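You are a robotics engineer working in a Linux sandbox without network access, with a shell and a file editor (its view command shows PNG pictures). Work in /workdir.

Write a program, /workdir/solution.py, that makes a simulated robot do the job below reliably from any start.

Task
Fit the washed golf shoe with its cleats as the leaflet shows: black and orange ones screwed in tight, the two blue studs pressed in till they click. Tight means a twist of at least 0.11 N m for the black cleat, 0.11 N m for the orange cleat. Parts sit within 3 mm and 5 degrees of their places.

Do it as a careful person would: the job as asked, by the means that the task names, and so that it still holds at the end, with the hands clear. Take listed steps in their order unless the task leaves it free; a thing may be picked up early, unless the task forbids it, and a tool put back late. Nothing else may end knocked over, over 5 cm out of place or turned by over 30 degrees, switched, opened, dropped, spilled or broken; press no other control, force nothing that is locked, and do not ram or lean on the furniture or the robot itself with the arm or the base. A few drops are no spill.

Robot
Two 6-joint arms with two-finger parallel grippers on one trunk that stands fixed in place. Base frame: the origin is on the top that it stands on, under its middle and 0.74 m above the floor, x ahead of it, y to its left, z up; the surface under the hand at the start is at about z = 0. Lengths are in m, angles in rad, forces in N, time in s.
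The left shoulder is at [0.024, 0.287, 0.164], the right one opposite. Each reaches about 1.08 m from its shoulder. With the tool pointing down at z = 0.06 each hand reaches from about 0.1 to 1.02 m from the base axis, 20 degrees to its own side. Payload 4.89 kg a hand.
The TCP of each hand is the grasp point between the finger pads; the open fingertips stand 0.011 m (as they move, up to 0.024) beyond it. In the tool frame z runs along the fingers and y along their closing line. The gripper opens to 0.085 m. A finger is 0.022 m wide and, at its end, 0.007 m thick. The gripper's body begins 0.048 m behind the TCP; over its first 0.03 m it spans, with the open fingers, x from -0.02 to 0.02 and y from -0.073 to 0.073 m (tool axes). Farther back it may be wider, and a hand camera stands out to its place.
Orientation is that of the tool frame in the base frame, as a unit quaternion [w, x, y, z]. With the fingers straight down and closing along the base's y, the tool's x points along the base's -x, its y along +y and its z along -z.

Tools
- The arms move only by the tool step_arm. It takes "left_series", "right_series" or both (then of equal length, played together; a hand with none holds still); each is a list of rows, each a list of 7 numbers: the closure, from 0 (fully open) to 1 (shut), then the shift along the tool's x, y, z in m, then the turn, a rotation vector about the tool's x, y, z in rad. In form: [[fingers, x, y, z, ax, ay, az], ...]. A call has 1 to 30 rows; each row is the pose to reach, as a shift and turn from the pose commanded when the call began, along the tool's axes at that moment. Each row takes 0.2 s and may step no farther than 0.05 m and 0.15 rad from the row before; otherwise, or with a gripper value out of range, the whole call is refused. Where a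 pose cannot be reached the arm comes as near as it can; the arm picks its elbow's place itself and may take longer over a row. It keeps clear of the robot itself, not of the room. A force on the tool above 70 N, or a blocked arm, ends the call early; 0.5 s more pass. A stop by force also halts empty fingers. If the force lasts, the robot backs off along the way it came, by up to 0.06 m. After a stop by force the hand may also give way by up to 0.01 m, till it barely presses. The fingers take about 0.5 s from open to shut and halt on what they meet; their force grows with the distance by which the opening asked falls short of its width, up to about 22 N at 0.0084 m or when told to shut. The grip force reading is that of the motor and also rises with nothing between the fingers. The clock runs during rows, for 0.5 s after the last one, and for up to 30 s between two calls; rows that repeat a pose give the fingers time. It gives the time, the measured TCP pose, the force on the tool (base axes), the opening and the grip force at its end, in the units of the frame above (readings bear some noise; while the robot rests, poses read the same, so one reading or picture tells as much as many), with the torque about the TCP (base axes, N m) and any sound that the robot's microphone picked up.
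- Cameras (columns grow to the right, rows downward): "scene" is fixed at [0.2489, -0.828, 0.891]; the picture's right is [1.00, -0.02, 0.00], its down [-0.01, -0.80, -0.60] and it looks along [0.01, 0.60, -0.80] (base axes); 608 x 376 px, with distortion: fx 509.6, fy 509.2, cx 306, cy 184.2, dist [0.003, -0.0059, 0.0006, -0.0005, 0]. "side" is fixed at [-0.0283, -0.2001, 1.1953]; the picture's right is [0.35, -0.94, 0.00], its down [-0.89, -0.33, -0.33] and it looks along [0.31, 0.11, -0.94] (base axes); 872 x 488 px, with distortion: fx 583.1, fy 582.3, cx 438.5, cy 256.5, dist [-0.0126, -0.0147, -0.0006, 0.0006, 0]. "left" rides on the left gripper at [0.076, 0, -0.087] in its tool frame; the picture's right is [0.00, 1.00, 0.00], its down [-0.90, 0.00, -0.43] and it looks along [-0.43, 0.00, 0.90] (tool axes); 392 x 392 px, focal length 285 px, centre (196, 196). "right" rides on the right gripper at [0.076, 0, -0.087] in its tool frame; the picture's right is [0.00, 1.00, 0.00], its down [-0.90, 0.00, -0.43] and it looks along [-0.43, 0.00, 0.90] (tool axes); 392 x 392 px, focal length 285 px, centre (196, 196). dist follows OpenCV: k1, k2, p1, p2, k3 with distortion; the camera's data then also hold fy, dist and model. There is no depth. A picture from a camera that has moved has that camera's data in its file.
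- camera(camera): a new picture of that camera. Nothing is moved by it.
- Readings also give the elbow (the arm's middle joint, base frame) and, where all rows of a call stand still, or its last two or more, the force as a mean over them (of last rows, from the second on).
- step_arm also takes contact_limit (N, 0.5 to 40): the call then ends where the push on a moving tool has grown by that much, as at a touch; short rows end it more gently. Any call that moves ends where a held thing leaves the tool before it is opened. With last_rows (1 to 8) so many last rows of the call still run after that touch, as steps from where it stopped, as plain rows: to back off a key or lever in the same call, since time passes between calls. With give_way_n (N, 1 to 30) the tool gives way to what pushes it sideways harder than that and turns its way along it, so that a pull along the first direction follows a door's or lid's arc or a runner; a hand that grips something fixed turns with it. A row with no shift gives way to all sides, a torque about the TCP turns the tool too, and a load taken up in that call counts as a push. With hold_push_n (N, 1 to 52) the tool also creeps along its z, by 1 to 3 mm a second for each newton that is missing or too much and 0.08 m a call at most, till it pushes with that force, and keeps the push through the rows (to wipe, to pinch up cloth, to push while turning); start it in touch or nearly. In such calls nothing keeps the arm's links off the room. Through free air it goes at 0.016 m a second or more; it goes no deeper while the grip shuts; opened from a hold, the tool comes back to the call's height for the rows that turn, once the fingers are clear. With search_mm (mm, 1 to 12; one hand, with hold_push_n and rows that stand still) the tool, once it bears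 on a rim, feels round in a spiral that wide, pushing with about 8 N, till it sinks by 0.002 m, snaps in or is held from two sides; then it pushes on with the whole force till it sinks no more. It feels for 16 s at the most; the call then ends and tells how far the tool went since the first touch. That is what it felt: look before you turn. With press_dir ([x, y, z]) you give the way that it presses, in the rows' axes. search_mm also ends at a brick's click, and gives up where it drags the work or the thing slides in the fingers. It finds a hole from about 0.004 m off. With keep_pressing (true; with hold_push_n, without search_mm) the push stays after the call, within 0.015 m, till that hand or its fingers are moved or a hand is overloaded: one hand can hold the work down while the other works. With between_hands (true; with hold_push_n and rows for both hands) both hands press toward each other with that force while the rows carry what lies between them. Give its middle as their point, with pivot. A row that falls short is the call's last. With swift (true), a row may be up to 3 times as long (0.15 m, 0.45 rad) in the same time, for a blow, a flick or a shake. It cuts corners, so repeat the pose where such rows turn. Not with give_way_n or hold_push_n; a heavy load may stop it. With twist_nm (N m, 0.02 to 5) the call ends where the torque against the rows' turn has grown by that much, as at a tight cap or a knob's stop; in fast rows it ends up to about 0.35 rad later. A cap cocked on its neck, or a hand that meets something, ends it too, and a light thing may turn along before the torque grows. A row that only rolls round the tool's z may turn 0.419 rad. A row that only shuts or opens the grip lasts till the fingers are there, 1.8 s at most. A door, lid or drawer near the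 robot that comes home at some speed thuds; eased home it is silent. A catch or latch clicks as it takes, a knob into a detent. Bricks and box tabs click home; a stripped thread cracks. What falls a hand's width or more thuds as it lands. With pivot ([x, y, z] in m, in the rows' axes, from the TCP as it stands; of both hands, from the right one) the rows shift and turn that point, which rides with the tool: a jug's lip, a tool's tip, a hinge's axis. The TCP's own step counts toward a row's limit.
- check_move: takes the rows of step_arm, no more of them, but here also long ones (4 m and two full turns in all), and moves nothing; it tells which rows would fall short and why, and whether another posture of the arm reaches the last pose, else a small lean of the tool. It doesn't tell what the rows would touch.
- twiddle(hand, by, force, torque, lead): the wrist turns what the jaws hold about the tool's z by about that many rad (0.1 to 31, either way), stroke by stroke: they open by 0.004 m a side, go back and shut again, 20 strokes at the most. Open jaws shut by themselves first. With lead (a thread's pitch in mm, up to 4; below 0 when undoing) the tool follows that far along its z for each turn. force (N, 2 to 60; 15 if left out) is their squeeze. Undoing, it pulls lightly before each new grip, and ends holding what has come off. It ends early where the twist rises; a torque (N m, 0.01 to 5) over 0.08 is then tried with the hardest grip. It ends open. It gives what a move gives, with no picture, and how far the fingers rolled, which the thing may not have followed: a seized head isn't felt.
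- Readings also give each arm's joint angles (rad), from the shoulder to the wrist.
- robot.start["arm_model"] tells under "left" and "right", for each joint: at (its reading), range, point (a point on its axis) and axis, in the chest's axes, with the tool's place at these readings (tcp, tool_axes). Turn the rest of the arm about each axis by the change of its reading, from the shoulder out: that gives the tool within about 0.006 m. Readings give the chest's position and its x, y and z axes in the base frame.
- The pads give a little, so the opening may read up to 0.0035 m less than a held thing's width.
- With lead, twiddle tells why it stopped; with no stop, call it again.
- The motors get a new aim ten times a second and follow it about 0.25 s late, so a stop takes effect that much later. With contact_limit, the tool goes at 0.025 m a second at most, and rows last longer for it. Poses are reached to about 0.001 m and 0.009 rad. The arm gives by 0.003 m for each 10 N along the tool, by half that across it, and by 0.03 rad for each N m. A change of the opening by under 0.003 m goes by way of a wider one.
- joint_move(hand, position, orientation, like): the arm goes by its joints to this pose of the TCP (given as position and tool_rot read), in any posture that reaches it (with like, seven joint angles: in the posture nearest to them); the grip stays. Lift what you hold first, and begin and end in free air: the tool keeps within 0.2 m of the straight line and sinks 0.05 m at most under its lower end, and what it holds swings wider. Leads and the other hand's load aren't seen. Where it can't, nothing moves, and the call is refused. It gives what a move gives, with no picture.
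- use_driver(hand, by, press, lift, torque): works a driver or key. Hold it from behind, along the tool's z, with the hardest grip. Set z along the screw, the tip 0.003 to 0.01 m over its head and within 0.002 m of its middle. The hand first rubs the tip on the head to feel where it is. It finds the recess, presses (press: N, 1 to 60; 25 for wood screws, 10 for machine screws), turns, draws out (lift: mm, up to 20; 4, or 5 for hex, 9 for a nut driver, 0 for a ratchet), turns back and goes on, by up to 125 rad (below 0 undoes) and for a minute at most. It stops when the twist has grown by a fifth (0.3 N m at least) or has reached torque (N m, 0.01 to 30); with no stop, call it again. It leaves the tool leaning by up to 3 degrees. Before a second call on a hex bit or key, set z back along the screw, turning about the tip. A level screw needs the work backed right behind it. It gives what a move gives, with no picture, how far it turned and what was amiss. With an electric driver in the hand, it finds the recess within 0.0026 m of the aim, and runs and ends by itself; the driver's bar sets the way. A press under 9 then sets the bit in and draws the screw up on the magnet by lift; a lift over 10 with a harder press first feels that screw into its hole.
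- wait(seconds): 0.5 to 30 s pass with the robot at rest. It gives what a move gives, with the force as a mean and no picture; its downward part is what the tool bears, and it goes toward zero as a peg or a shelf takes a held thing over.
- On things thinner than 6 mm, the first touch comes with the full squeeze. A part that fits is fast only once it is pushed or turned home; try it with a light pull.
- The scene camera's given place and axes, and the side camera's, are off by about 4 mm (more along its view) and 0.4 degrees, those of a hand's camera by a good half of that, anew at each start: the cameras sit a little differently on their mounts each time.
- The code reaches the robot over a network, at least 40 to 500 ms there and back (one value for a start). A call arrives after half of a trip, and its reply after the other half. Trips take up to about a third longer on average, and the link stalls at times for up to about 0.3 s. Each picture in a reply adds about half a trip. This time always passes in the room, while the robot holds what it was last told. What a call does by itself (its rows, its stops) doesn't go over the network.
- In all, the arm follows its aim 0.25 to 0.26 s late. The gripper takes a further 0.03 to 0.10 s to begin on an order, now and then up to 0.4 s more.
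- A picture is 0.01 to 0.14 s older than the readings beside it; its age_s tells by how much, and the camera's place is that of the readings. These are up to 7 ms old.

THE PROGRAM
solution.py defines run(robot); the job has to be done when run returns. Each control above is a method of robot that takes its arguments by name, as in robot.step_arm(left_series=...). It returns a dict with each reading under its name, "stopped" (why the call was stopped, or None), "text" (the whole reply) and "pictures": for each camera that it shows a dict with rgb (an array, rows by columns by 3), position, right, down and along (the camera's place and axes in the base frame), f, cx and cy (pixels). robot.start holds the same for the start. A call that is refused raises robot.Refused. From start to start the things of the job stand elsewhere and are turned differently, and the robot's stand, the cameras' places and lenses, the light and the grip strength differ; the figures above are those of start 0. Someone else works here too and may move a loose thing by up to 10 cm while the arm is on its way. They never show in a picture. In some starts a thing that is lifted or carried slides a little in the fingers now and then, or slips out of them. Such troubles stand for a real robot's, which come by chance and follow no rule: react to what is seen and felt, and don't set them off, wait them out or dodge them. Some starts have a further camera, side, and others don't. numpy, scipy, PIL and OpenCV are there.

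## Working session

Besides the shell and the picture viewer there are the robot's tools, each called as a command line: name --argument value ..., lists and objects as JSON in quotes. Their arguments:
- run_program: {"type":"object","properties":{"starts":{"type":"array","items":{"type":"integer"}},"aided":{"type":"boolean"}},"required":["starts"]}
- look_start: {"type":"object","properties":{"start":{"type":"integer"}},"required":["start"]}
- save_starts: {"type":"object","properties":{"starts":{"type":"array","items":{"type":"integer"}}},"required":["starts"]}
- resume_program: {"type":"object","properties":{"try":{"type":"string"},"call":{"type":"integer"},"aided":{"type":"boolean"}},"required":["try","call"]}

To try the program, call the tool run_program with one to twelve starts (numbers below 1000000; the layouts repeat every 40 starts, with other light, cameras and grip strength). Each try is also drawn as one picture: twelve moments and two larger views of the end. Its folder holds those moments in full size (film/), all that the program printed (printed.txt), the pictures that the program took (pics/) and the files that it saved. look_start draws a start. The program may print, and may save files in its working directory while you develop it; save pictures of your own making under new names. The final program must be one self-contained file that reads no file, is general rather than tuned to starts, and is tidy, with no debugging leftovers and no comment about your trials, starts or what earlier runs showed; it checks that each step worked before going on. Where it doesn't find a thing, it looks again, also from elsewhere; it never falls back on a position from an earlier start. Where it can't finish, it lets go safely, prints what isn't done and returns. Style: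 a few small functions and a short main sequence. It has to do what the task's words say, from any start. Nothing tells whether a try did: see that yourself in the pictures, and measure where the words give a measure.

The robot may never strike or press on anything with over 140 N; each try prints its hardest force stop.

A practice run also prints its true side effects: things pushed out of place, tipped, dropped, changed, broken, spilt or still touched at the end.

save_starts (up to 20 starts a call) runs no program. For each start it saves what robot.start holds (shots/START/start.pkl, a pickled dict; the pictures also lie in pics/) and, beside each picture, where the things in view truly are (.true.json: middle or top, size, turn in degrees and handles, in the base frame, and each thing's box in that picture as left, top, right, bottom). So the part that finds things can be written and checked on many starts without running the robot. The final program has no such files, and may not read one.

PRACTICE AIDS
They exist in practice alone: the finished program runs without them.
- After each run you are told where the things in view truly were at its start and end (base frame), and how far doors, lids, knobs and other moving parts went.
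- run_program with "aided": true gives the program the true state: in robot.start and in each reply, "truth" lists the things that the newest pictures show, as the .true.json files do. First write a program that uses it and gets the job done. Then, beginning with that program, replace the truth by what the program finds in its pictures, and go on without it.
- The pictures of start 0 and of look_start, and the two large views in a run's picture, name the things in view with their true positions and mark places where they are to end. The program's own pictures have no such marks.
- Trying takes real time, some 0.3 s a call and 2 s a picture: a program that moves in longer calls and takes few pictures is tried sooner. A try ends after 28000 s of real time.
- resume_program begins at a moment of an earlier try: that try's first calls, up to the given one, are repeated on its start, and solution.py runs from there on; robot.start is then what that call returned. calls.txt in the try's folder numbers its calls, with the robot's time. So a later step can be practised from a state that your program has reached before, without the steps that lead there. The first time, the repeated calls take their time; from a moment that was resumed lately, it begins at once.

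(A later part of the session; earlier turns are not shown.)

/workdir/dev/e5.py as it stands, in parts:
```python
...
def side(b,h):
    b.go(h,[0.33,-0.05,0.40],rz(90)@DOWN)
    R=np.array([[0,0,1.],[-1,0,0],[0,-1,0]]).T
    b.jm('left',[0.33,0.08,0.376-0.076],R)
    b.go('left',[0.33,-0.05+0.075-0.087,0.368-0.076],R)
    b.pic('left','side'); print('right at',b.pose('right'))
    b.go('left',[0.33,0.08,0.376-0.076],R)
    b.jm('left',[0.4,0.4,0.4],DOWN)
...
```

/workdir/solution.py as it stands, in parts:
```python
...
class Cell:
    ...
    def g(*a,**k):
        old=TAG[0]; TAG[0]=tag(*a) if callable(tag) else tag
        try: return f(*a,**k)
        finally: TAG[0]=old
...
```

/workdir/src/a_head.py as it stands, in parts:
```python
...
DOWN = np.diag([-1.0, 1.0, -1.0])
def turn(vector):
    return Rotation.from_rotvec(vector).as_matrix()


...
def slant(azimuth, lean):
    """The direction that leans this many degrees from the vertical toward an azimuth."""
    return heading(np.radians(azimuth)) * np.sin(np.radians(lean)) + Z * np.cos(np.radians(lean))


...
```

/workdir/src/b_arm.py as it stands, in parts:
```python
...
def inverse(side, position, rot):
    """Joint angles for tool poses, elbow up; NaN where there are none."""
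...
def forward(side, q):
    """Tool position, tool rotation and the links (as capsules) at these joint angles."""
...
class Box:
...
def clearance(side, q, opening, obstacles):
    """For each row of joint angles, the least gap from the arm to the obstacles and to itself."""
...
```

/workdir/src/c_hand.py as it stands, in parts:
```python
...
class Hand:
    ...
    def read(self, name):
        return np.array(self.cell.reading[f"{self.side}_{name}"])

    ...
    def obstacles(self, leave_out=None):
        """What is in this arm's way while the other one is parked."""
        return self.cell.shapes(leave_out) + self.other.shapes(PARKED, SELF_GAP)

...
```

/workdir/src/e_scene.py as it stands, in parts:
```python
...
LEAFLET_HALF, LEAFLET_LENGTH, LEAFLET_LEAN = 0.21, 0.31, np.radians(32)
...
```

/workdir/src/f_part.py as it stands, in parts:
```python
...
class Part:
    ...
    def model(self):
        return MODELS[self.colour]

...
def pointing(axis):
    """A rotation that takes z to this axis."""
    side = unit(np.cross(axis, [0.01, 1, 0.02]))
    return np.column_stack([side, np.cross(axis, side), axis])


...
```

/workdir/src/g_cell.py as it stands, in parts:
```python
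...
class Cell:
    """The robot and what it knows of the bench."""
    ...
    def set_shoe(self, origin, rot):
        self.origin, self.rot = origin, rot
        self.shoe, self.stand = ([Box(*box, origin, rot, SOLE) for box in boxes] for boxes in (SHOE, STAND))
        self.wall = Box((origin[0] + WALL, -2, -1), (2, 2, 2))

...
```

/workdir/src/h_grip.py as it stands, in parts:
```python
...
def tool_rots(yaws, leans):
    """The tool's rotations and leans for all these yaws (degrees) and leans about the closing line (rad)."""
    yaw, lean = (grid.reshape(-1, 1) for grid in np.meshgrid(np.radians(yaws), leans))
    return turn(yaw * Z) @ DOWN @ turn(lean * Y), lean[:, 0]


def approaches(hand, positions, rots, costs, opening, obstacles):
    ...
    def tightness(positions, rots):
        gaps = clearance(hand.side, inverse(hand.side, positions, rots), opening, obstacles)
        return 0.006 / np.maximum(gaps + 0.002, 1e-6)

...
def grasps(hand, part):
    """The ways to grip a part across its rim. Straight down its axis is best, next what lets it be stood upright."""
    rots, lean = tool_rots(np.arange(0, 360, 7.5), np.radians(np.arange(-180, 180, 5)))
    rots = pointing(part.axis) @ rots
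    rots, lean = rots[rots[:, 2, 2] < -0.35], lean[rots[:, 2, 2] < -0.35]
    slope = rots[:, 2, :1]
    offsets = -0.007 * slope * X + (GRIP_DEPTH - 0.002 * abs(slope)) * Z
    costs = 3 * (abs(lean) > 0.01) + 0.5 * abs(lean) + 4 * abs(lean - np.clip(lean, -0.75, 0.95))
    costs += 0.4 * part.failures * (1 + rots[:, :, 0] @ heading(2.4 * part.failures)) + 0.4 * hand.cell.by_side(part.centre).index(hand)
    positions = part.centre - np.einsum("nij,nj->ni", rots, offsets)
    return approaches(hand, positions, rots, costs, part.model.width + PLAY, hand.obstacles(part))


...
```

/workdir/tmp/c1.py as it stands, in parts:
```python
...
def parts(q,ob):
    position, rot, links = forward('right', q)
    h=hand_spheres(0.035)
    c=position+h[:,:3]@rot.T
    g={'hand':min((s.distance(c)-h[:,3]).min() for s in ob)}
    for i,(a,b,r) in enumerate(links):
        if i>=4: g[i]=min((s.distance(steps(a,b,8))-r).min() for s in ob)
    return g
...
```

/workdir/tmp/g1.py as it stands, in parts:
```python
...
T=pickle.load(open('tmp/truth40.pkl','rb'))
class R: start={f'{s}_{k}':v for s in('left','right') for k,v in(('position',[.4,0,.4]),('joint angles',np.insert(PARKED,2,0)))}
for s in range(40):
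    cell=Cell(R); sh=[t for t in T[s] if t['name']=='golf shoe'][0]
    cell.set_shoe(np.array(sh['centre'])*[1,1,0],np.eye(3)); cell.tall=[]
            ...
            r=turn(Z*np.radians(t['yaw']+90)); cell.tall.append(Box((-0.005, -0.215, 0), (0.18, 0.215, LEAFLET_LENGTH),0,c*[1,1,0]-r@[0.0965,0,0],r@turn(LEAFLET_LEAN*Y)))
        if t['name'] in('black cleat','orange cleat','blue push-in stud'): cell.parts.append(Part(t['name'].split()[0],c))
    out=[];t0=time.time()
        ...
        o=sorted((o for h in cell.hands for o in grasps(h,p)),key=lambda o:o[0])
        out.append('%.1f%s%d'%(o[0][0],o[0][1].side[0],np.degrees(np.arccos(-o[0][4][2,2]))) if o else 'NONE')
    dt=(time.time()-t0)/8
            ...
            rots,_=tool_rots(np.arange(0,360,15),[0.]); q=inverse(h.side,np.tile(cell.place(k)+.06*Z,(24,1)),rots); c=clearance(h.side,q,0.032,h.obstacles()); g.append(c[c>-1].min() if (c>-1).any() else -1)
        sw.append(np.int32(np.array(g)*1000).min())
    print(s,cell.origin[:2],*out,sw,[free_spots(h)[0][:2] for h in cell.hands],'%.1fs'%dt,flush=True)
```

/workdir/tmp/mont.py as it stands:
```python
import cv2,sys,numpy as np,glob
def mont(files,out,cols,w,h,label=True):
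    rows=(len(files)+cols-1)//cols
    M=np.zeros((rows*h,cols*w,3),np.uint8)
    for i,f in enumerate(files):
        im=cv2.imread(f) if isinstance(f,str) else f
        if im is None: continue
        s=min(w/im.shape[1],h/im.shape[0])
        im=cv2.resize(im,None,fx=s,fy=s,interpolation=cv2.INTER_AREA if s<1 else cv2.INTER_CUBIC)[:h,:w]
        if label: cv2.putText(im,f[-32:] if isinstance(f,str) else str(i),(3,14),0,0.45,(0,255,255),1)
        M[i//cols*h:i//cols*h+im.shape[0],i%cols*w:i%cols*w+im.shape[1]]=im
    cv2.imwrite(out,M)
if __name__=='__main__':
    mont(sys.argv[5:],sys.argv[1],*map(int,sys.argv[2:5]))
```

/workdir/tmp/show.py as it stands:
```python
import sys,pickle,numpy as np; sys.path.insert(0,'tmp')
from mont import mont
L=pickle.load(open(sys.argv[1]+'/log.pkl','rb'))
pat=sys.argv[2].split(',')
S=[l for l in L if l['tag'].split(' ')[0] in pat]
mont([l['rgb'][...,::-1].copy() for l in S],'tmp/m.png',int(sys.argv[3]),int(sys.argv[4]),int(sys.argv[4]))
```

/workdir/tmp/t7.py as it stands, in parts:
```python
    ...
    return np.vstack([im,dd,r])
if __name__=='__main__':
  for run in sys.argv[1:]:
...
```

```bash
cd /workdir && sed -i 's/np.arccos(-o\[0\]\[4\]\[2,2\])/np.arccos(min(1,-o[0][4][2,2]))/; s/np.int32(np.array(g)\*1000).min()/int(1000*min(g))/' tmp/g1.py && timeout 570 python tmp/g1.py
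```

```text
0 [ 0.31 -0.08] 4.5r20 1.0l0 1.5r0 1.0r0 4.4l9 4.6r34 1.5r0 4.9r34 [28, 8] [array([ 0.39, -0.29]), array([0.45, 0.19])] 1.4s
1 [ 0.21 -0.13] 5.3l34 1.1r0 1.3r0 5.5r50 4.5r24 5.0r25 1.3r0 [28, -94] [array([ 0.42, -0.11]), array([0.33, 0.22])] 1.3s
2 [0.31 0.07] 1.0l0 4.6l29 1.0r0 5.1r55 1.0l0 1.0r0 4.6l15 4.7r24 [19, 28] [array([ 0.27, -0.17]), array([0.45, 0.43])] 1.3s
3 [0.31 0.02] 1.0r0 1.1l0 2.0r0 1.0r0 1.1r0 5.0r34 1.0l0 4.3r4 [28, 28] [array([ 0.33, -0.41]), array([0.33, 0.4 ])] 1.3s
4 [0.31 0.07] 4.3l9 1.0l0 1.4r0 1.0r0 4.6l29 4.7r45 1.0l0 5.3r55 [19, 28] [array([ 0.45, -0.2 ]), array([0.48, 0.19])] 1.2s
5 [ 0.26 -0.08] 4.6r29 1.1r0 1.3r0 1.1r0 4.6r29 1.2r0 4.5l9 6.6l65 [28, -24] [array([ 0.45, -0.11]), array([0.33, 0.22])] 1.1s
6 [ 0.21 -0.08] 1.3r0 NONE 4.5r24 4.9r50 4.0l0 4.6r29 1.1l0 5.2r34 [28, -48] [array([0.45, 0.01]), array([0.33, 0.25])] 1.0s
7 [0.31 0.02] 4.7r19 1.0l0 4.7r34 1.1r0 4.5l15 4.2r9 1.0l0 5.4r55 [28, 28] [array([ 0.33, -0.23]), array([0.42, 0.4 ])] 1.1s
8 [0.31 0.02] 4.6l15 1.0l0 4.8r45 1.0r0 1.1l0 1.1r0 4.2l0 1.0r0 [28, 28] [array([ 0.42, -0.23]), array([0.36, 0.28])] 0.9s
9 [ 0.31 -0.08] 4.5r0 5.2r24 4.6r24 2.6l0 1.0l0 1.0r0 1.4r0 4.3r10 [28, 8] [array([ 0.36, -0.32]), array([0.36, 0.31])] 1.1s
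10 [ 0.31 -0.08] 4.7r15 1.3r0 4.7r15 4.9r55 1.0r0 1.1r0 4.7l15 4.6r15 [28, 8] [array([ 0.36, -0.32]), array([0.45, 0.22])] 1.0s
11 [ 0.26 -0.13] 1.6r0 1.0r0 4.7r34 6.0r65 1.0r0 1.9l0 1.2l0 4.9r39 [28, -61] [array([ 0.42, -0.23]), array([0.33, 0.22])] 1.0s
12 [ 0.31 -0.08] 4.7l24 1.5r0 4.4r9 4.5r4 10.2l20 4.5r24 5.1r30 4.3r4 [28, 8] [array([ 0.36, -0.32]), array([0.45, 0.22])] 1.1s
13 [0.26 0.02] 2.5r0 4.9l45 4.8r39 5.6r59 5.1r24 1.0r0 5.8l34 1.2r0 [28, 28] [array([ 0.3 , -0.23]), array([0.36, 0.25])] 1.0s
14 [ 0.31 -0.08] 4.8r45 4.7r19 4.8r39 4.8r40 4.4l9 1.2r0 1.0l0 4.6r4 [28, 8] [array([ 0.33, -0.41]), array([0.3 , 0.19])] 1.0s
15 [0.31 0.02] 1.7r0 1.1l0 1.1r0 1.0r0 2.8l0 4.8r20 4.6r15 [28, 28] [array([ 0.36, -0.35]), array([0.36, 0.28])] 0.9s
16 [ 0.26 -0.03] 1.2r0 1.0l0 4.6r29 3.1r0 1.4l0 1.1r0 2.6r0 1.8l0 [28, 16] [array([ 0.48, -0.05]), array([0.33, 0.25])] 1.2s
17 [0.31 0.07] 4.8r24 1.1l0 1.0r0 1.1r0 0.9l0 1.0r0 4.7l24 4.8r29 [19, 28] [array([ 0.3, -0.2]), array([0.45, 0.25])] 1.4s
18 [0.26 0.02] 4.6l29 1.7r0 4.8r24 4.5r20 1.5r0 1.2r0 1.3l0 5.1r55 [28, 28] [array([ 0.33, -0.23]), array([0.36, 0.31])] 1.3s
19 [0.31 0.02] 0.9l0 1.1r0 1.3r0 5.0r50 1.8r0 5.1r39 4.8l20 1.3r0 [28, 28] [array([ 0.33, -0.23]), array([0.36, 0.34])] 1.3s
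20 [ 0.31 -0.08] 1.0l0 4.6r19 1.1r0 1.0r0 4.1l4 1.7r0 1.0l0 4.7r10 [28, 8] [array([ 0.42, -0.29]), array([0.33, 0.19])] 1.2s
21 [0.31 0.02] 1.4l0 5.0r34 4.8r45 4.8r19 1.2r0 1.0r0 1.8l0 4.9r35 [28, 28] [array([ 0.33, -0.44]), array([0.36, 0.28])] 1.1s
22 [ 0.26 -0.03] 1.1l0 4.3l9 4.7r19 4.5r14 1.0l0 5.0r55 2.7r0 4.9r20 [28, 16] [array([ 0.3 , -0.44]), array([0.33, 0.25])] 1.1s
23 [0.31 0.02] 1.2l0 1.0l0 3.3r0 4.8r50 1.0r0 2.8r0 4.8r19 4.7r15 [28, 28] [array([ 0.39, -0.23]), array([0.45, 0.19])] 1.2s
24 [0.21 0.02] 1.0l0 4.6l20 4.0r0 4.9r24 23.5r55 4.7r34 4.9r34 5.0r50 [11, 28] [array([ 0.36, -0.02]), array([0.36, 0.19])] 1.0s
25 [ 0.31 -0.08] 1.0l0 4.7r15 2.4r0 4.8r50 1.2r0 1.1r0 1.8r0 4.9r45 [28, 8] [array([ 0.36, -0.38]), array([0.45, 0.13])] 1.0s
26 [ 0.31 -0.08] 5.0r55 1.1r0 1.8r0 4.3r9 4.2l4 5.0r45 1.1l0 4.9r39 [28, 8] [array([ 0.48, -0.08]), array([0.45, 0.25])] 1.1s
27 [ 0.31 -0.08] 1.2r0 1.1l0 4.7r45 1.9r0 1.0l0 1.2r0 1.1l0 1.3r0 [28, 8] [array([ 0.39, -0.38]), array([0.39, 0.16])] 1.1s
28 [0.26 0.07] 4.2r0 1.0l0 1.0r0 1.0r0 1.1l0 4.4r15 3.1l0 6.0l59 [-12, 28] [array([ 0.21, -0.17]), array([0.42, 0.22])] 1.3s
29 [0.31 0.02] 4.6l24 1.0l0 4.4r15 5.0r34 1.0l0 5.1r40 1.5l0 4.4r10 [28, 28] [array([ 0.33, -0.23]), array([0.48, 0.13])] 1.3s
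30 [ 0.31 -0.08] 1.1r0 1.1l0 4.9r50 1.1r0 4.7r45 5.2r40 1.1l0 5.5r39 [28, 8] [array([ 0.36, -0.38]), array([0.45, 0.22])] 1.1s
31 [ 0.31 -0.08] 1.0l0 1.6r0 4.8r45 1.3r0 1.4r0 4.9r25 4.8r14 1.0r0 [28, 8] [array([ 0.33, -0.41]), array([0.45, 0.25])] 1.1s
32 [0.26 0.02] 1.1l0 1.1l0 4.9r50 5.2r39 3.1r0 4.9r45 1.0l0 4.9r34 [28, 28] [array([ 0.33, -0.23]), array([0.48, 0.25])] 1.2s
33 [0.31 0.02] 2.9l0 4.3l9 5.0r34 1.2r0 1.1r0 1.1r0 4.8r29 4.7r19 [28, 28] [array([ 0.48, -0.08]), array([0.45, 0.25])] 1.4s
34 [ 0.26 -0.03] 2.8r0 1.1l0 4.7r50 1.1r0 2.1r0 4.6r9 5.7r45 4.7r20 [28, 16] [array([ 0.48, -0.11]), array([0.33, 0.22])] 1.4s
35 [0.31 0.02] 4.4l15 5.1l50 4.7r29 4.8r45 1.0r0 5.6r45 1.9r0 1.4r0 [28, 28] [array([ 0.33, -0.26]), array([0.36, 0.28])] 1.3s
36 [ 0.21 -0.08] 5.9r59 1.6r0 5.3r55 4.8r34 4.7r14 8.7r34 1.6r0 4.4r9 [28, -48] [array([ 0.36, -0.05]), array([0.33, 0.22])] 1.3s
37 [0.31 0.02] 1.2r0 4.6l30 1.1r0 4.5r24 1.1l0 5.1r50 1.0l0 1.3r0 [28, 28] [array([ 0.33, -0.23]), array([0.45, 0.28])] 1.4s
38 [0.26 0.02] 1.3r0 4.9r20 1.6l0 1.0r0 4.2l4 5.1r34 1.0l0 4.5r10 [28, 28] [array([ 0.36, -0.2 ]), array([0.42, 0.19])] 1.2s
39 [0.26 0.07] NONE 1.2l0 5.7l24 NONE 4.3l9 3.7l0 5.5r30 2.0r0 [-12, 28] [array([ 0.3 , -0.44]), array([0.39, 0.28])] 1.3s
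```

```bash
cd /workdir && cat > tmp/g2.py <<'E'
src=open('tmp/g1.py').read()
exec(src[:src.index('for s in range(40)')])
def scene(s):
    cell=Cell(R); sh=[t for t in T[s] if t['name']=='golf shoe'][0]
    cell.set_shoe(np.array(sh['centre'])*[1,1,0],np.eye(3)); cell.tall=[]
    for t in T[s]:
        c=np.array(t['centre'])
        if 'rack' in t['name']: cell.racks.append(Box((-.047,-.047,0),(.047,.047,.014),0,c*[1,1,0],turn(Z*np.radians(t['yaw']))))
        if t['name']=='leaflet':
            r=turn(Z*np.radians(t['yaw']+90)); cell.tall.append(Box((-0.005, -0.215, 0), (0.18, 0.215, LEAFLET_LENGTH),0,c*[1,1,0]-r@[0.0965,0,0],r@turn(LEAFLET_LEAN*Y)))
        if t['name'] in('black cleat','orange cleat','blue push-in stud'):
            p=Part(t['name'].split()[0],c); p.tilt=t['tilt']; cell.parts.append(p)
    if s==39: cell.parts[[p.tilt for p in cell.parts].index(42)].rot=pointing(slant(110,42))
    return cell
def explain(cell,part):
    print(part.colour,part.centre*1000,part.tilt,'rel',(part.centre-cell.origin)*1000)
    rots, lean = tool_rots(np.arange(0, 360, 5), np.radians(np.arange(-180, 180, 2.5)))
    rots = pointing(part.axis) @ rots
    rots = rots[rots[:, 2, 2] < -0.2]
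    slope = rots[:, 2, :1]
    offsets = -0.007 * slope * X + (GRIP_DEPTH - 0.002 * abs(slope)) * Z
    P = part.centre - np.einsum("nij,nj->ni", rots, offsets); w=part.model.width+PLAY
    for h in cell.hands:
        ob=h.obstacles(part); names=['table','wall','foot','bracket','pole','head','heel','mid','toe','col','plate','tabs']+['tall']*len(cell.tall)+['rack']*len(cell.racks)+[p.colour for p in cell.parts if p is not part]+['other']*9
        q=inverse(h.side,P,rots); g=clearance(h.side,q,w,ob); i=g.argmax()
        def lim(p,r):
            q=inverse(h.side,p,r)[None]
            return sorted([(round(1000*float(clearance(h.side,q,w,[o])[0]),1),n) for o,n in zip(ob,names)]+[(round(1000*float(clearance(h.side,q,w,[])[0]),1),'self')])[:3]
        print('  ',h.side,(g>0).sum(),'z',rots[i][:,2],'x',rots[i][:,0],lim(P[i],rots[i]))
        if g[i]>-.002: print('      back',[lim(P[i]-d*rots[i][:,2],rots[i])[0] for d in(.01,.022,.035,.05)],'up',[lim(P[i]+d*Z,rots[i])[0] for d in(.01,.022,.035,.05)])
if __name__=='__main__':
  for s,k in((6,1),(39,0),(39,3),(24,4),(12,4),(36,5)):
    cell=scene(s); print(s,end=' '); explain(cell,cell.parts[k])
E
python tmp/g2.py
```

```text
6 black [ 81. -10.  10.] 0 rel [-127.   71.   10.]
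   right 0 z [-0.08  0.49 -0.87] x [-0.14  0.85  0.5 ] [(-2.7, 'foot'), (-2.2, 'heel'), (1.0, 'bracket')]
   left 6 z [-0.06  0.76 -0.64] x [-0.05  0.64  0.77] [(1.5, 'other'), (1.9, 'heel'), (1.9, 'other')]
      back [(-5.8, 'other'), (-14.3, 'other'), (-23.4, 'other'), (-33.3, 'other')] up [(0.5, 'other'), (-0.7, 'other'), (-7.1, 'bracket'), (-15.3, 'bracket')]
39 black [270.  18.  10.] 0 rel [ 12. -51.  10.]
   right 0 z [-0.52  0.76 -0.38] x [-0.22  0.32  0.92] [(-6.2, 'toe'), (-1.6, 'tall'), (1.8, 'table')]
   left 0 z [-0.82 -0.46 -0.34] x [-0.3  -0.17  0.94] [(-3.2, 'table'), (-2.5, 'heel'), (1.6, 'black')]
39 black [223. -35.  11.] 42 rel [ -35. -104.   11.]
   right 0 z [ 0.42  0.5  -0.75] x [-0.09  0.85  0.52] [(-2.2, 'table'), (-0.4, 'rack'), (0.8, 'toe')]
   left 0 z [ 0.34  0.55 -0.76] x [ 0.13 -0.83 -0.54] [(-1.4, 'rack'), (-1.3, 'table'), (0.0, 'toe')]
      back [(1.8, 'rack'), (2.4, 'rack'), (4.2, 'other'), (-2.2, 'other')] up [(-3.8, 'toe'), (-9.6, 'toe'), (-14.9, 'toe'), (-19.9, 'toe')]
24 orange [149.  44.  10.] 0 rel [-59.  25.  10.]
   right 0 z [ 0.7 -0.5 -0.5] x [ 0.41 -0.29  0.87] [(-1.3, 'plate'), (1.6, 'bracket'), (1.6, 'foot')]
      back [(-0.4, 'foot'), (-1.5, 'foot'), (-0.9, 'foot'), (3.3, 'foot')] up [(-4.4, 'bracket'), (-5.3, 'bracket'), (-5.3, 'bracket'), (-11.6, 'heel')]
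   left 4 z [ 0.25  0.89 -0.38] x [0.1  0.37 0.92] [(1.8, 'table'), (2.8, 'mid'), (3.1, 'plate')]
      back [(2.4, 'mid'), (0.3, 'bracket'), (2.1, 'bracket'), (-3.3, 'other')] up [(-6.6, 'mid'), (-17.3, 'mid'), (-27.8, 'mid'), (-35.3, 'mid')]
12 orange [297. 130.  11.] 43 rel [-11. 211.  11.]
   right 0 z [-0.   -0.34 -0.94] x [-0.01 -0.94  0.34] [(-1.1, 'rack'), (6.4, 'table'), (12.4, 'heel')]
      back [(1.8, 'rack'), (13.1, 'rack'), (25.3, 'rack'), (33.5, 'other')] up [(2.9, 'rack'), (14.6, 'rack'), (22.1, 'heel'), (31.1, 'heel')]
   left 0 z [-0.   -0.34 -0.94] x [ 0.01  0.94 -0.34] [(-1.1, 'rack'), (6.4, 'table'), (34.9, 'tabs')]
      back [(1.8, 'rack'), (13.1, 'rack'), (25.3, 'rack'), (39.4, 'rack')] up [(2.9, 'rack'), (14.6, 'rack'), (27.5, 'rack'), (42.5, 'rack')]
36 orange [80. 11. 10.] 0 rel [-128.   92.   10.]
   right 8 z [-0.07 -0.73 -0.68] x [-0.07 -0.67  0.74] [(2.6, 'foot'), (4.6, 'table'), (5.8, 'other')]
      back [(-1.6, 'other'), (-10.2, 'other'), (-19.4, 'other'), (-29.8, 'other')] up [(2.6, 'foot'), (1.1, 'bracket'), (-7.3, 'bracket'), (-14.7, 'bracket')]
   left 0 z [-0.09 -0.49 -0.87] x [-0.16 -0.85  0.5 ] [(-1.8, 'foot'), (-1.3, 'heel'), (2.3, 'bracket')]
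      back [(-1.0, 'heel'), (-1.8, 'black'), (-4.1, 'black'), (-5.0, 'black')] up [(-1.8, 'foot'), (-8.8, 'bracket'), (-11.3, 'bracket'), (-17.6, 'bracket')]
```

```bash
cd /workdir && sed -i 's/return 0.006 \/ np.maximum(gaps + 0.002, 1e-6)/return 0.008 \/ np.maximum(gaps + 0.003, 1e-6)/' src/h_grip.py && cat > tmp/g3.py <<'E'
__name__='x'
exec(open('tmp/g2.py').read())
def best(cell,p):
    o=sorted((o for h in cell.hands for o in grasps(h,p)),key=lambda o:o[0])
    return '%.1f%s%d'%(o[0][0],o[0][1].side[0],np.degrees(np.arccos(min(1,-o[0][4][2,2])))) if o else 'NONE'
for pk in ([-.9,-.1,1.45,1.35,1.57,0],[-1.4,-.25,1.7,1.45,1.57,0],[-1.7,-.25,1.7,1.45,1.57,0],[-2.1,-.25,1.7,1.45,1.57,0],[-2.5,-.25,1.7,1.45,1.57,0]):
    PARKED=np.array(pk); out=[]
    for s,k in((6,1),(39,3),(24,4),(12,4),(36,5),(5,7),(11,3),(28,7)):
        cell=scene(s); out.append(best(cell,cell.parts[k]))
    print(pk[0],forward('right',PARKED)[0],out)
cell=scene(39); del cell.parts[3]; explain(cell,cell.parts[0]); del cell.parts[2]; explain(cell,cell.parts[0]); cell.parts=cell.parts[:1]; explain(cell,cell.parts[0]); cell.racks=[]; explain(cell,cell.parts[0])
E
python tmp/g3.py
```

```text
-0.9 [ 0.44 -0.68  0.43] ['NONE', '12.4l39', '10.8r55', '8.0l20', '7.8r34', '6.8l65', '6.2r65', '6.2l59']
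-1.4 [ 0.26 -0.78  0.38] ['7.4l55', '12.4l39', '10.8r55', '8.0l20', '5.5r50', '6.8l65', '6.2r65', '6.2l59']
-1.7 [ 0.14 -0.82  0.38] ['7.4l55', '12.4l39', '10.8r55', '8.0l20', '5.2r50', '6.8l65', '6.2r65', '6.2l59']
-2.1 [-0.02 -0.82  0.38] ['7.4l55', '12.4l39', '10.8r55', '8.0l20', '5.2r50', '6.8l65', '6.2r65', '6.2l59']
-2.5 [-0.17 -0.76  0.38] ['7.4l55', '12.4l39', '10.8r55', '8.0l20', '5.2r50', '6.8l65', '6.2r65', '6.2l59']
black [270.  18.  10.] 0 rel [ 12. -51.  10.]
   right 0 z [-0.52  0.76 -0.38] x [-0.22  0.32  0.92] [(-6.2, 'toe'), (-1.6, 'tall'), (1.8, 'table')]
   left 0 z [-0.82 -0.46 -0.34] x [-0.3  -0.17  0.94] [(-3.2, 'table'), (-2.5, 'heel'), (1.6, 'black')]
black [270.  18.  10.] 0 rel [ 12. -51.  10.]
   right 0 z [-0.52  0.76 -0.38] x [-0.22  0.32  0.92] [(-6.2, 'toe'), (-1.6, 'tall'), (1.8, 'table')]
   left 0 z [-0.82 -0.46 -0.34] x [-0.3  -0.17  0.94] [(-3.2, 'table'), (-2.5, 'heel'), (3.3, 'tall')]
black [270.  18.  10.] 0 rel [ 12. -51.  10.]
   right 0 z [-0.52  0.76 -0.38] x [-0.22  0.32  0.92] [(-6.2, 'toe'), (-1.6, 'tall'), (1.8, 'table')]
   left 0 z [-0.82 -0.46 -0.34] x [-0.3  -0.17  0.94] [(-3.2, 'table'), (-2.5, 'heel'), (3.3, 'tall')]
black [270.  18.  10.] 0 rel [ 12. -51.  10.]
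   right 0 z [-0.52  0.76 -0.38] x [-0.22  0.32  0.92] [(-6.2, 'toe'), (-1.6, 'tall'), (1.8, 'table')]
   left 0 z [-0.82 -0.46 -0.34] x [-0.3  -0.17  0.94] [(-3.2, 'table'), (-2.5, 'heel'), (3.3, 'tall')]
```

```bash
cd /workdir && sed -i 's/^PARKED = .*/PARKED = np.array([-1.6, -0.25, 1.7, 1.45, 1.57, 0])/' src/c_hand.py && cat > tmp/g4.py <<'E'
__name__='x'
exec(open('tmp/g2.py').read())
cell=scene(39); part=cell.parts[0]; cell.parts=[part]; cell.racks=[]
for az in range(0,360,15):
    row=[]
    for h in cell.hands:
        best=(-9,)
        ob=h.obstacles(part); names=['table','wall','foot','bracket','pole','head','heel','mid','toe','col','plate','tabs','tall']+['other']*9
        L=np.radians(np.r_[np.arange(30,76,2),-np.arange(30,56,2)])
        rots=np.array([turn(np.radians(az+(180 if l>0 else 0))*Z)@DOWN@turn(l*Y) for l in L])
        slope = rots[:, 2, :1]
        P = part.centre - np.einsum("nij,nj->ni", rots, -0.007 * slope * X + (GRIP_DEPTH - 0.002 * abs(slope)) * Z)
        q=inverse(h.side,P,rots); g=clearance(h.side,q,.032,ob); i=g.argmax()
        lim=sorted([(round(1000*float(clearance(h.side,q[i:i+1],.032,[o])[0])),n) for o,n in zip(ob,names)]+[(round(1000*float(clearance(h.side,q[i:i+1],.032,[])[0]))-.1,'self')])[:2]
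        row.append(f'{h.side[0]} {np.degrees(L[i]):.0f} {lim}')
    print(az,-rots[0][:2,2]/.5,*row)
E
python tmp/g4.py; python tmp/show.py runs/017_start79 under,near 5 320
```

```text
0 [-1.  0.] r -54 [(-16, 'mid'), (-14, 'bracket')] l -54 [(-16, 'mid'), (-12, 'bracket')]
15 [-0.97 -0.26] r -54 [(-16, 'mid'), (-16, 'toe')] l -54 [(-17, 'heel'), (-16, 'mid')]
30 [-0.87 -0.5 ] r 64 [(-21, 'toe'), (-20, 'table')] l 74 [(-18, 'mid'), (-16, 'pole')]
45 [-0.71 -0.71] r -54 [(-33, 'toe'), (-11, 'mid')] l 72 [(-21, 'toe'), (-7.1, 'self')]
60 [-0.5  -0.87] r 50 [(-27, 'toe'), (-24, 'mid')] l 74 [(-26, 'toe'), (-11, 'table')]
75 [-0.26 -0.97] r 52 [(-27, 'toe'), (-24, 'mid')] l 52 [(-27, 'toe'), (-24, 'mid')]
90 [-0. -1.] r 50 [(-25, 'toe'), (-24, 'mid')] l 74 [(-23, 'toe'), (-11, 'table')]
105 [ 0.26 -0.97] r 72 [(-17, 'toe'), (-7, 'table')] l 74 [(-13, 'toe'), (-11, 'table')]
120 [ 0.5  -0.87] r 70 [(-7, 'toe'), (-3, 'table')] l 64 [(-16, 'tall'), (-15, 'toe')]
135 [ 0.71 -0.71] r -54 [(-7, 'tall'), (-5, 'toe')] l 54 [(-18, 'toe'), (-14, 'tall')]
150 [ 0.87 -0.5 ] r -44 [(-14, 'tall'), (-11, 'toe')] l -42 [(-15, 'toe'), (-12, 'mid')]
165 [ 0.97 -0.26] r -38 [(-19, 'mid'), (-19, 'tall')] l -38 [(-19, 'mid'), (-19, 'tall')]
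180 [ 1. -0.] r 38 [(-21, 'mid'), (-21, 'toe')] l 38 [(-21, 'mid'), (-21, 'toe')]
195 [0.97 0.26] r -46 [(-11, 'heel'), (-8, 'tall')] l -46 [(-11, 'heel'), (-8, 'tall')]
210 [0.87 0.5 ] r 52 [(-25, 'heel'), (-23, 'tall')] l 70 [(-3, 'heel'), (-3, 'table')]
225 [0.71 0.71] r 74 [(-27, 'tall'), (-11, 'table')] l 74 [(-11, 'table'), (-9, 'heel')]
240 [0.5  0.87] r 74 [(-14, 'heel'), (-11, 'table')] l 74 [(-14, 'heel'), (-11, 'table')]
255 [0.26 0.97] r 74 [(-38, 'heel'), (-24, 'mid')] l 74 [(-38, 'heel'), (-24, 'mid')]
270 [0. 1.] r 74 [(-54, 'heel'), (-50, 'col')] l 72 [(-59, 'heel'), (-47, 'col')]
285 [-0.26  0.97] r 74 [(-54, 'heel'), (-40, 'col')] l 64 [(-67, 'heel'), (-36, 'mid')]
300 [-0.5   0.87] r 74 [(-38, 'heel'), (-35, 'mid')] l 58 [(-47, 'heel'), (-31, 'mid')]
315 [-0.71  0.71] r 72 [(-22, 'mid'), (-20, 'heel')] l -54 [(-38, 'heel'), (-38, 'mid')]
330 [-0.87  0.5 ] r 74 [(-21, 'mid'), (-14.1, 'self')] l 64 [(-23, 'heel'), (-23, 'mid')]
345 [-0.97  0.26] r -54 [(-26, 'heel'), (-19, 'mid')] l 64 [(-17, 'mid'), (-13, 'heel')]
```

View /workdir/tmp/m.png

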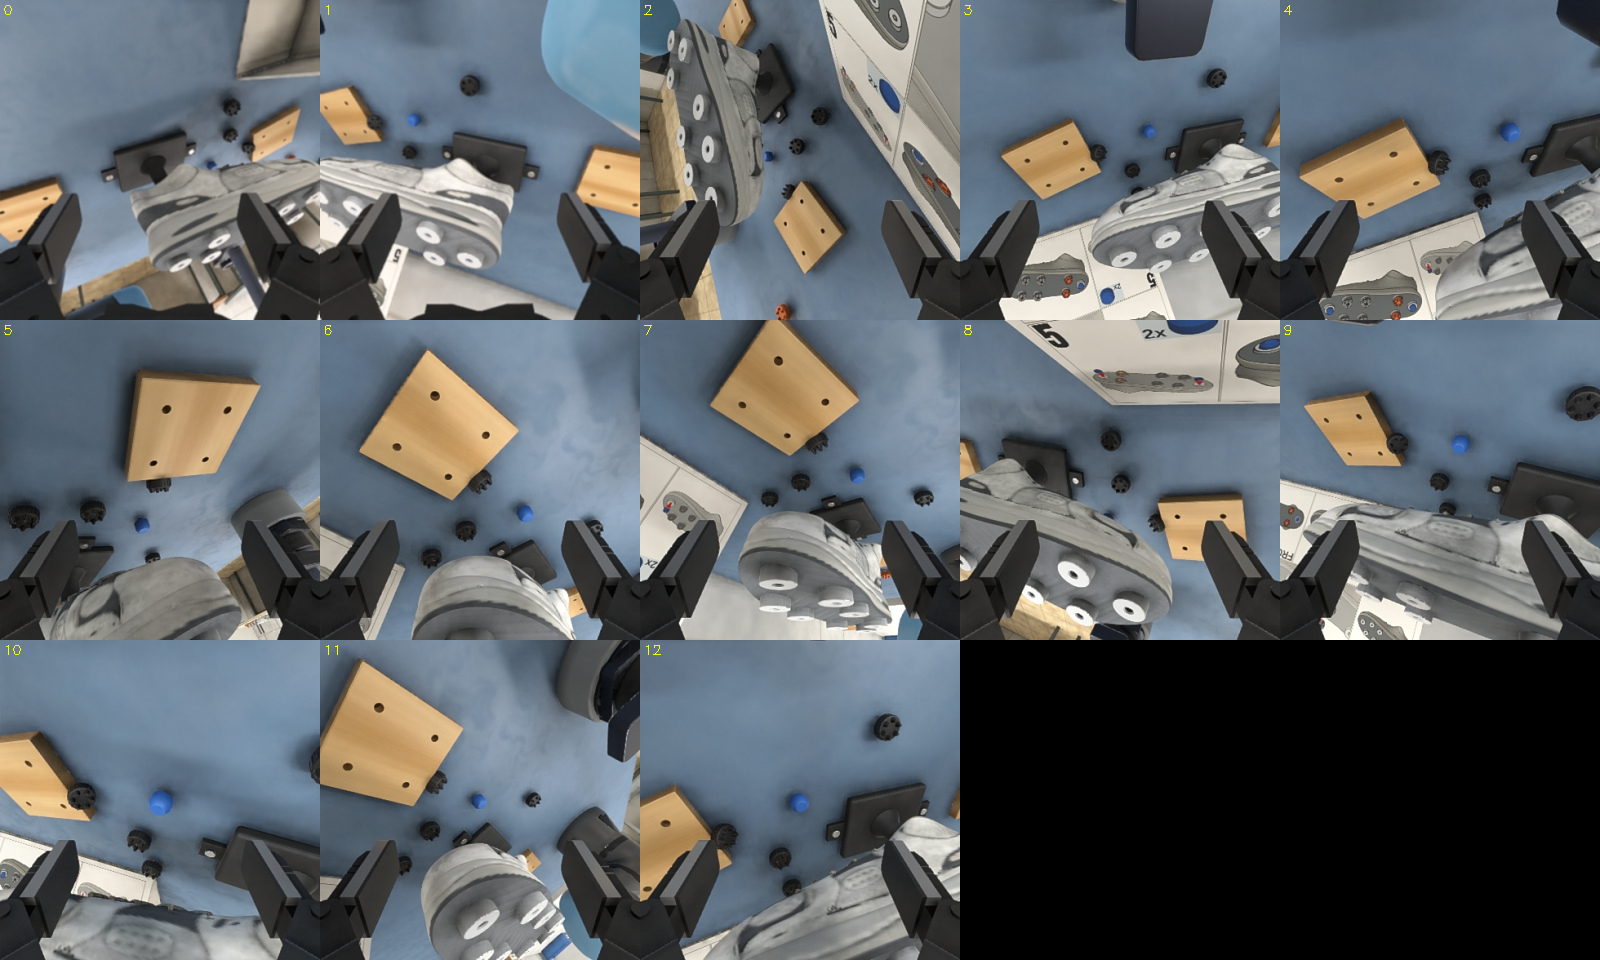

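```bash
cd /workdir && cat > tmp/g5.py <<'E'
__name__='x'
exec(open('tmp/g2.py').read())
rng=np.random.default_rng(0)
for s,k,alone in((39,0,1),(39,0,0),(39,3,0),(24,4,0),(6,1,0),(12,4,0)):
  cell=scene(s); part=cell.parts[k]
  if s==12: part.rot=pointing(slant(-83,43))
  if alone: cell.parts=[p for p in cell.parts if p.colour!='black' or p is part]
  for h in cell.hands:
    ob=h.obstacles(part); names=['table','wall','foot','bracket','pole','head','heel','mid','toe','col','plate','tabs','tall','rack','rack']+[p.colour for p in cell.parts if p is not part]+['other']*9
    out=[]
    for maxroll in(0,.12,.25):
        x=rng.uniform([0,-1.2,-maxroll,-.002,-.001],[6.3,1.3,maxroll,.002,.001],(3000,5))
        for it in range(5):
            x[:,2:]=np.clip(x[:,2:],[-maxroll,-.002,-.001],[maxroll,.002,.001])
            rots=pointing(part.axis)@turn(x[:,:1]*Z)@DOWN@turn(x[:,2:3]*X)@turn(x[:,1:2]*Y); slope=rots[:,2,:1]
            P = part.centre - np.einsum("nij,nj->ni", rots, (x[:,3:4]-0.007 * slope) * X + (x[:,4:5]+GRIP_DEPTH - 0.002 * abs(slope)) * Z)
            q=inverse(h.side,P,rots); g=clearance(h.side,q,.032,ob); o=np.argsort(-g)[:30]; i=o[0]; b=x[i]
            x=np.vstack([x[o],np.repeat(x[o],20,0)+rng.normal(0,1,(600,5))*[.05,.04,.05,.001,.0005]])
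        lim=sorted([(round(1000*float(clearance(h.side,q[i:i+1],.032,[o])[0]),1),n) for o,n in zip(ob,names)])[:3]
        out.append(f'{np.degrees(b[:3]).round()} {lim}')
    print(s,k,h.side[0],*out,sep='\n      ')
E
python tmp/g5.py
```

```text
39
      0
      r
      [123.  71.   0.] [(-3.5, 'table'), (-3.5, 'toe'), (-3.0, 'tall')]
      [120.  68.   7.] [(1.7, 'toe'), (2.2, 'table'), (4.0, 'tall')]
      [119.  66.   9.] [(3.8, 'toe'), (3.9, 'table'), (6.4, 'tall')]
39
      0
      l
      [208.  68.   0.] [(-1.1, 'heel'), (-1.0, 'table'), (-0.4, 'tall')]
      [206.  66.   7.] [(1.4, 'table'), (1.9, 'heel'), (2.4, 'tall')]
      [204.  67.  12.] [(2.9, 'table'), (3.5, 'heel'), (4.5, 'mid')]
39
      0
      r
      [122.  71.   0.] [(-3.4, 'toe'), (-3.0, 'table'), (-1.3, 'tall')]
      [121.  68.   7.] [(1.8, 'toe'), (2.1, 'table'), (2.7, 'tall')]
      [119.  67.   9.] [(4.0, 'table'), (4.1, 'toe'), (6.5, 'tall')]
39
      0
      l
      [207.  68.   0.] [(-1.0, 'table'), (-0.9, 'tall'), (-0.7, 'heel')]
      [205.  66.   7.] [(1.6, 'heel'), (1.8, 'table'), (2.1, 'tall')]
      [202.  66.  13.] [(2.9, 'table'), (3.1, 'tall'), (3.3, 'mid')]
39
      3
      r
      [80. 71.  0.] [(-0.4, 'black'), (-0.4, 'black'), (-0.4, 'black')]
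      [75. 66.  7.] [(0.5, 'rack'), (0.5, 'table'), (2.0, 'toe')]
      [240. -52. -14.] [(0.6, 'rack'), (0.6, 'table'), (1.9, 'toe')]
39
      3
      l
      [85. 74.  0.] [(0.5, 'rack'), (0.5, 'table'), (0.9, 'toe')]
      [81. 82.  3.] [(0.5, 'rack'), (0.5, 'table'), (15.3, 'toe')]
      [60. 78. 14.] [(0.6, 'table'), (0.7, 'rack'), (16.0, 'black')]
24
      4
      r
      [326.  59.   0.] [(0.1, 'plate'), (0.4, 'bracket'), (0.6, 'foot')]
      [330.  65.  -7.] [(0.1, 'bracket'), (0.2, 'plate'), (0.8, 'foot')]
      [305.  67.  14.] [(0.8, 'plate'), (1.4, 'black'), (1.6, 'heel')]
24
      4
      l
      [73. 66.  0.] [(3.6, 'mid'), (3.6, 'table'), (4.1, 'plate')]
      [72. 66.  0.] [(3.6, 'table'), (3.8, 'mid'), (4.2, 'plate')]
      [73. 67.  1.] [(3.4, 'mid'), (3.5, 'table'), (4.3, 'plate')]
6
      1
      r
      [260.  67.   0.] [(2.6, 'foot'), (2.9, 'heel'), (3.3, 'table')]
      [261.  66.  -7.] [(3.4, 'table'), (3.6, 'foot'), (3.6, 'heel')]
      [262.  66. -10.] [(3.8, 'foot'), (3.8, 'table'), (4.4, 'heel')]
6
      1
      l
      [96. 65.  0.] [(6.8, 'foot'), (7.3, 'table'), (8.9, 'heel')]
      [96. 65.  0.] [(6.8, 'foot'), (7.2, 'table'), (8.2, 'heel')]
      [97. 65.  0.] [(6.7, 'foot'), (7.0, 'table'), (7.2, 'heel')]
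12
      4
      r
      [ 69. -40.   0.] [(2.5, 'heel'), (2.5, 'rack'), (2.6, 'table')]
      [124. -44.  -7.] [(2.5, 'rack'), (2.5, 'table'), (3.6, 'heel')]
      [121. -43.  -9.] [(2.7, 'rack'), (2.8, 'table'), (3.7, 'heel')]
12
      4
      l
      [ 69. -41.   0.] [(2.4, 'heel'), (2.4, 'rack'), (2.5, 'table')]
      [ 73. -42.   3.] [(2.4, 'rack'), (2.7, 'table'), (4.2, 'heel')]
      [ 73. -42.   3.] [(2.4, 'rack'), (2.5, 'table'), (3.7, 'heel')]
```

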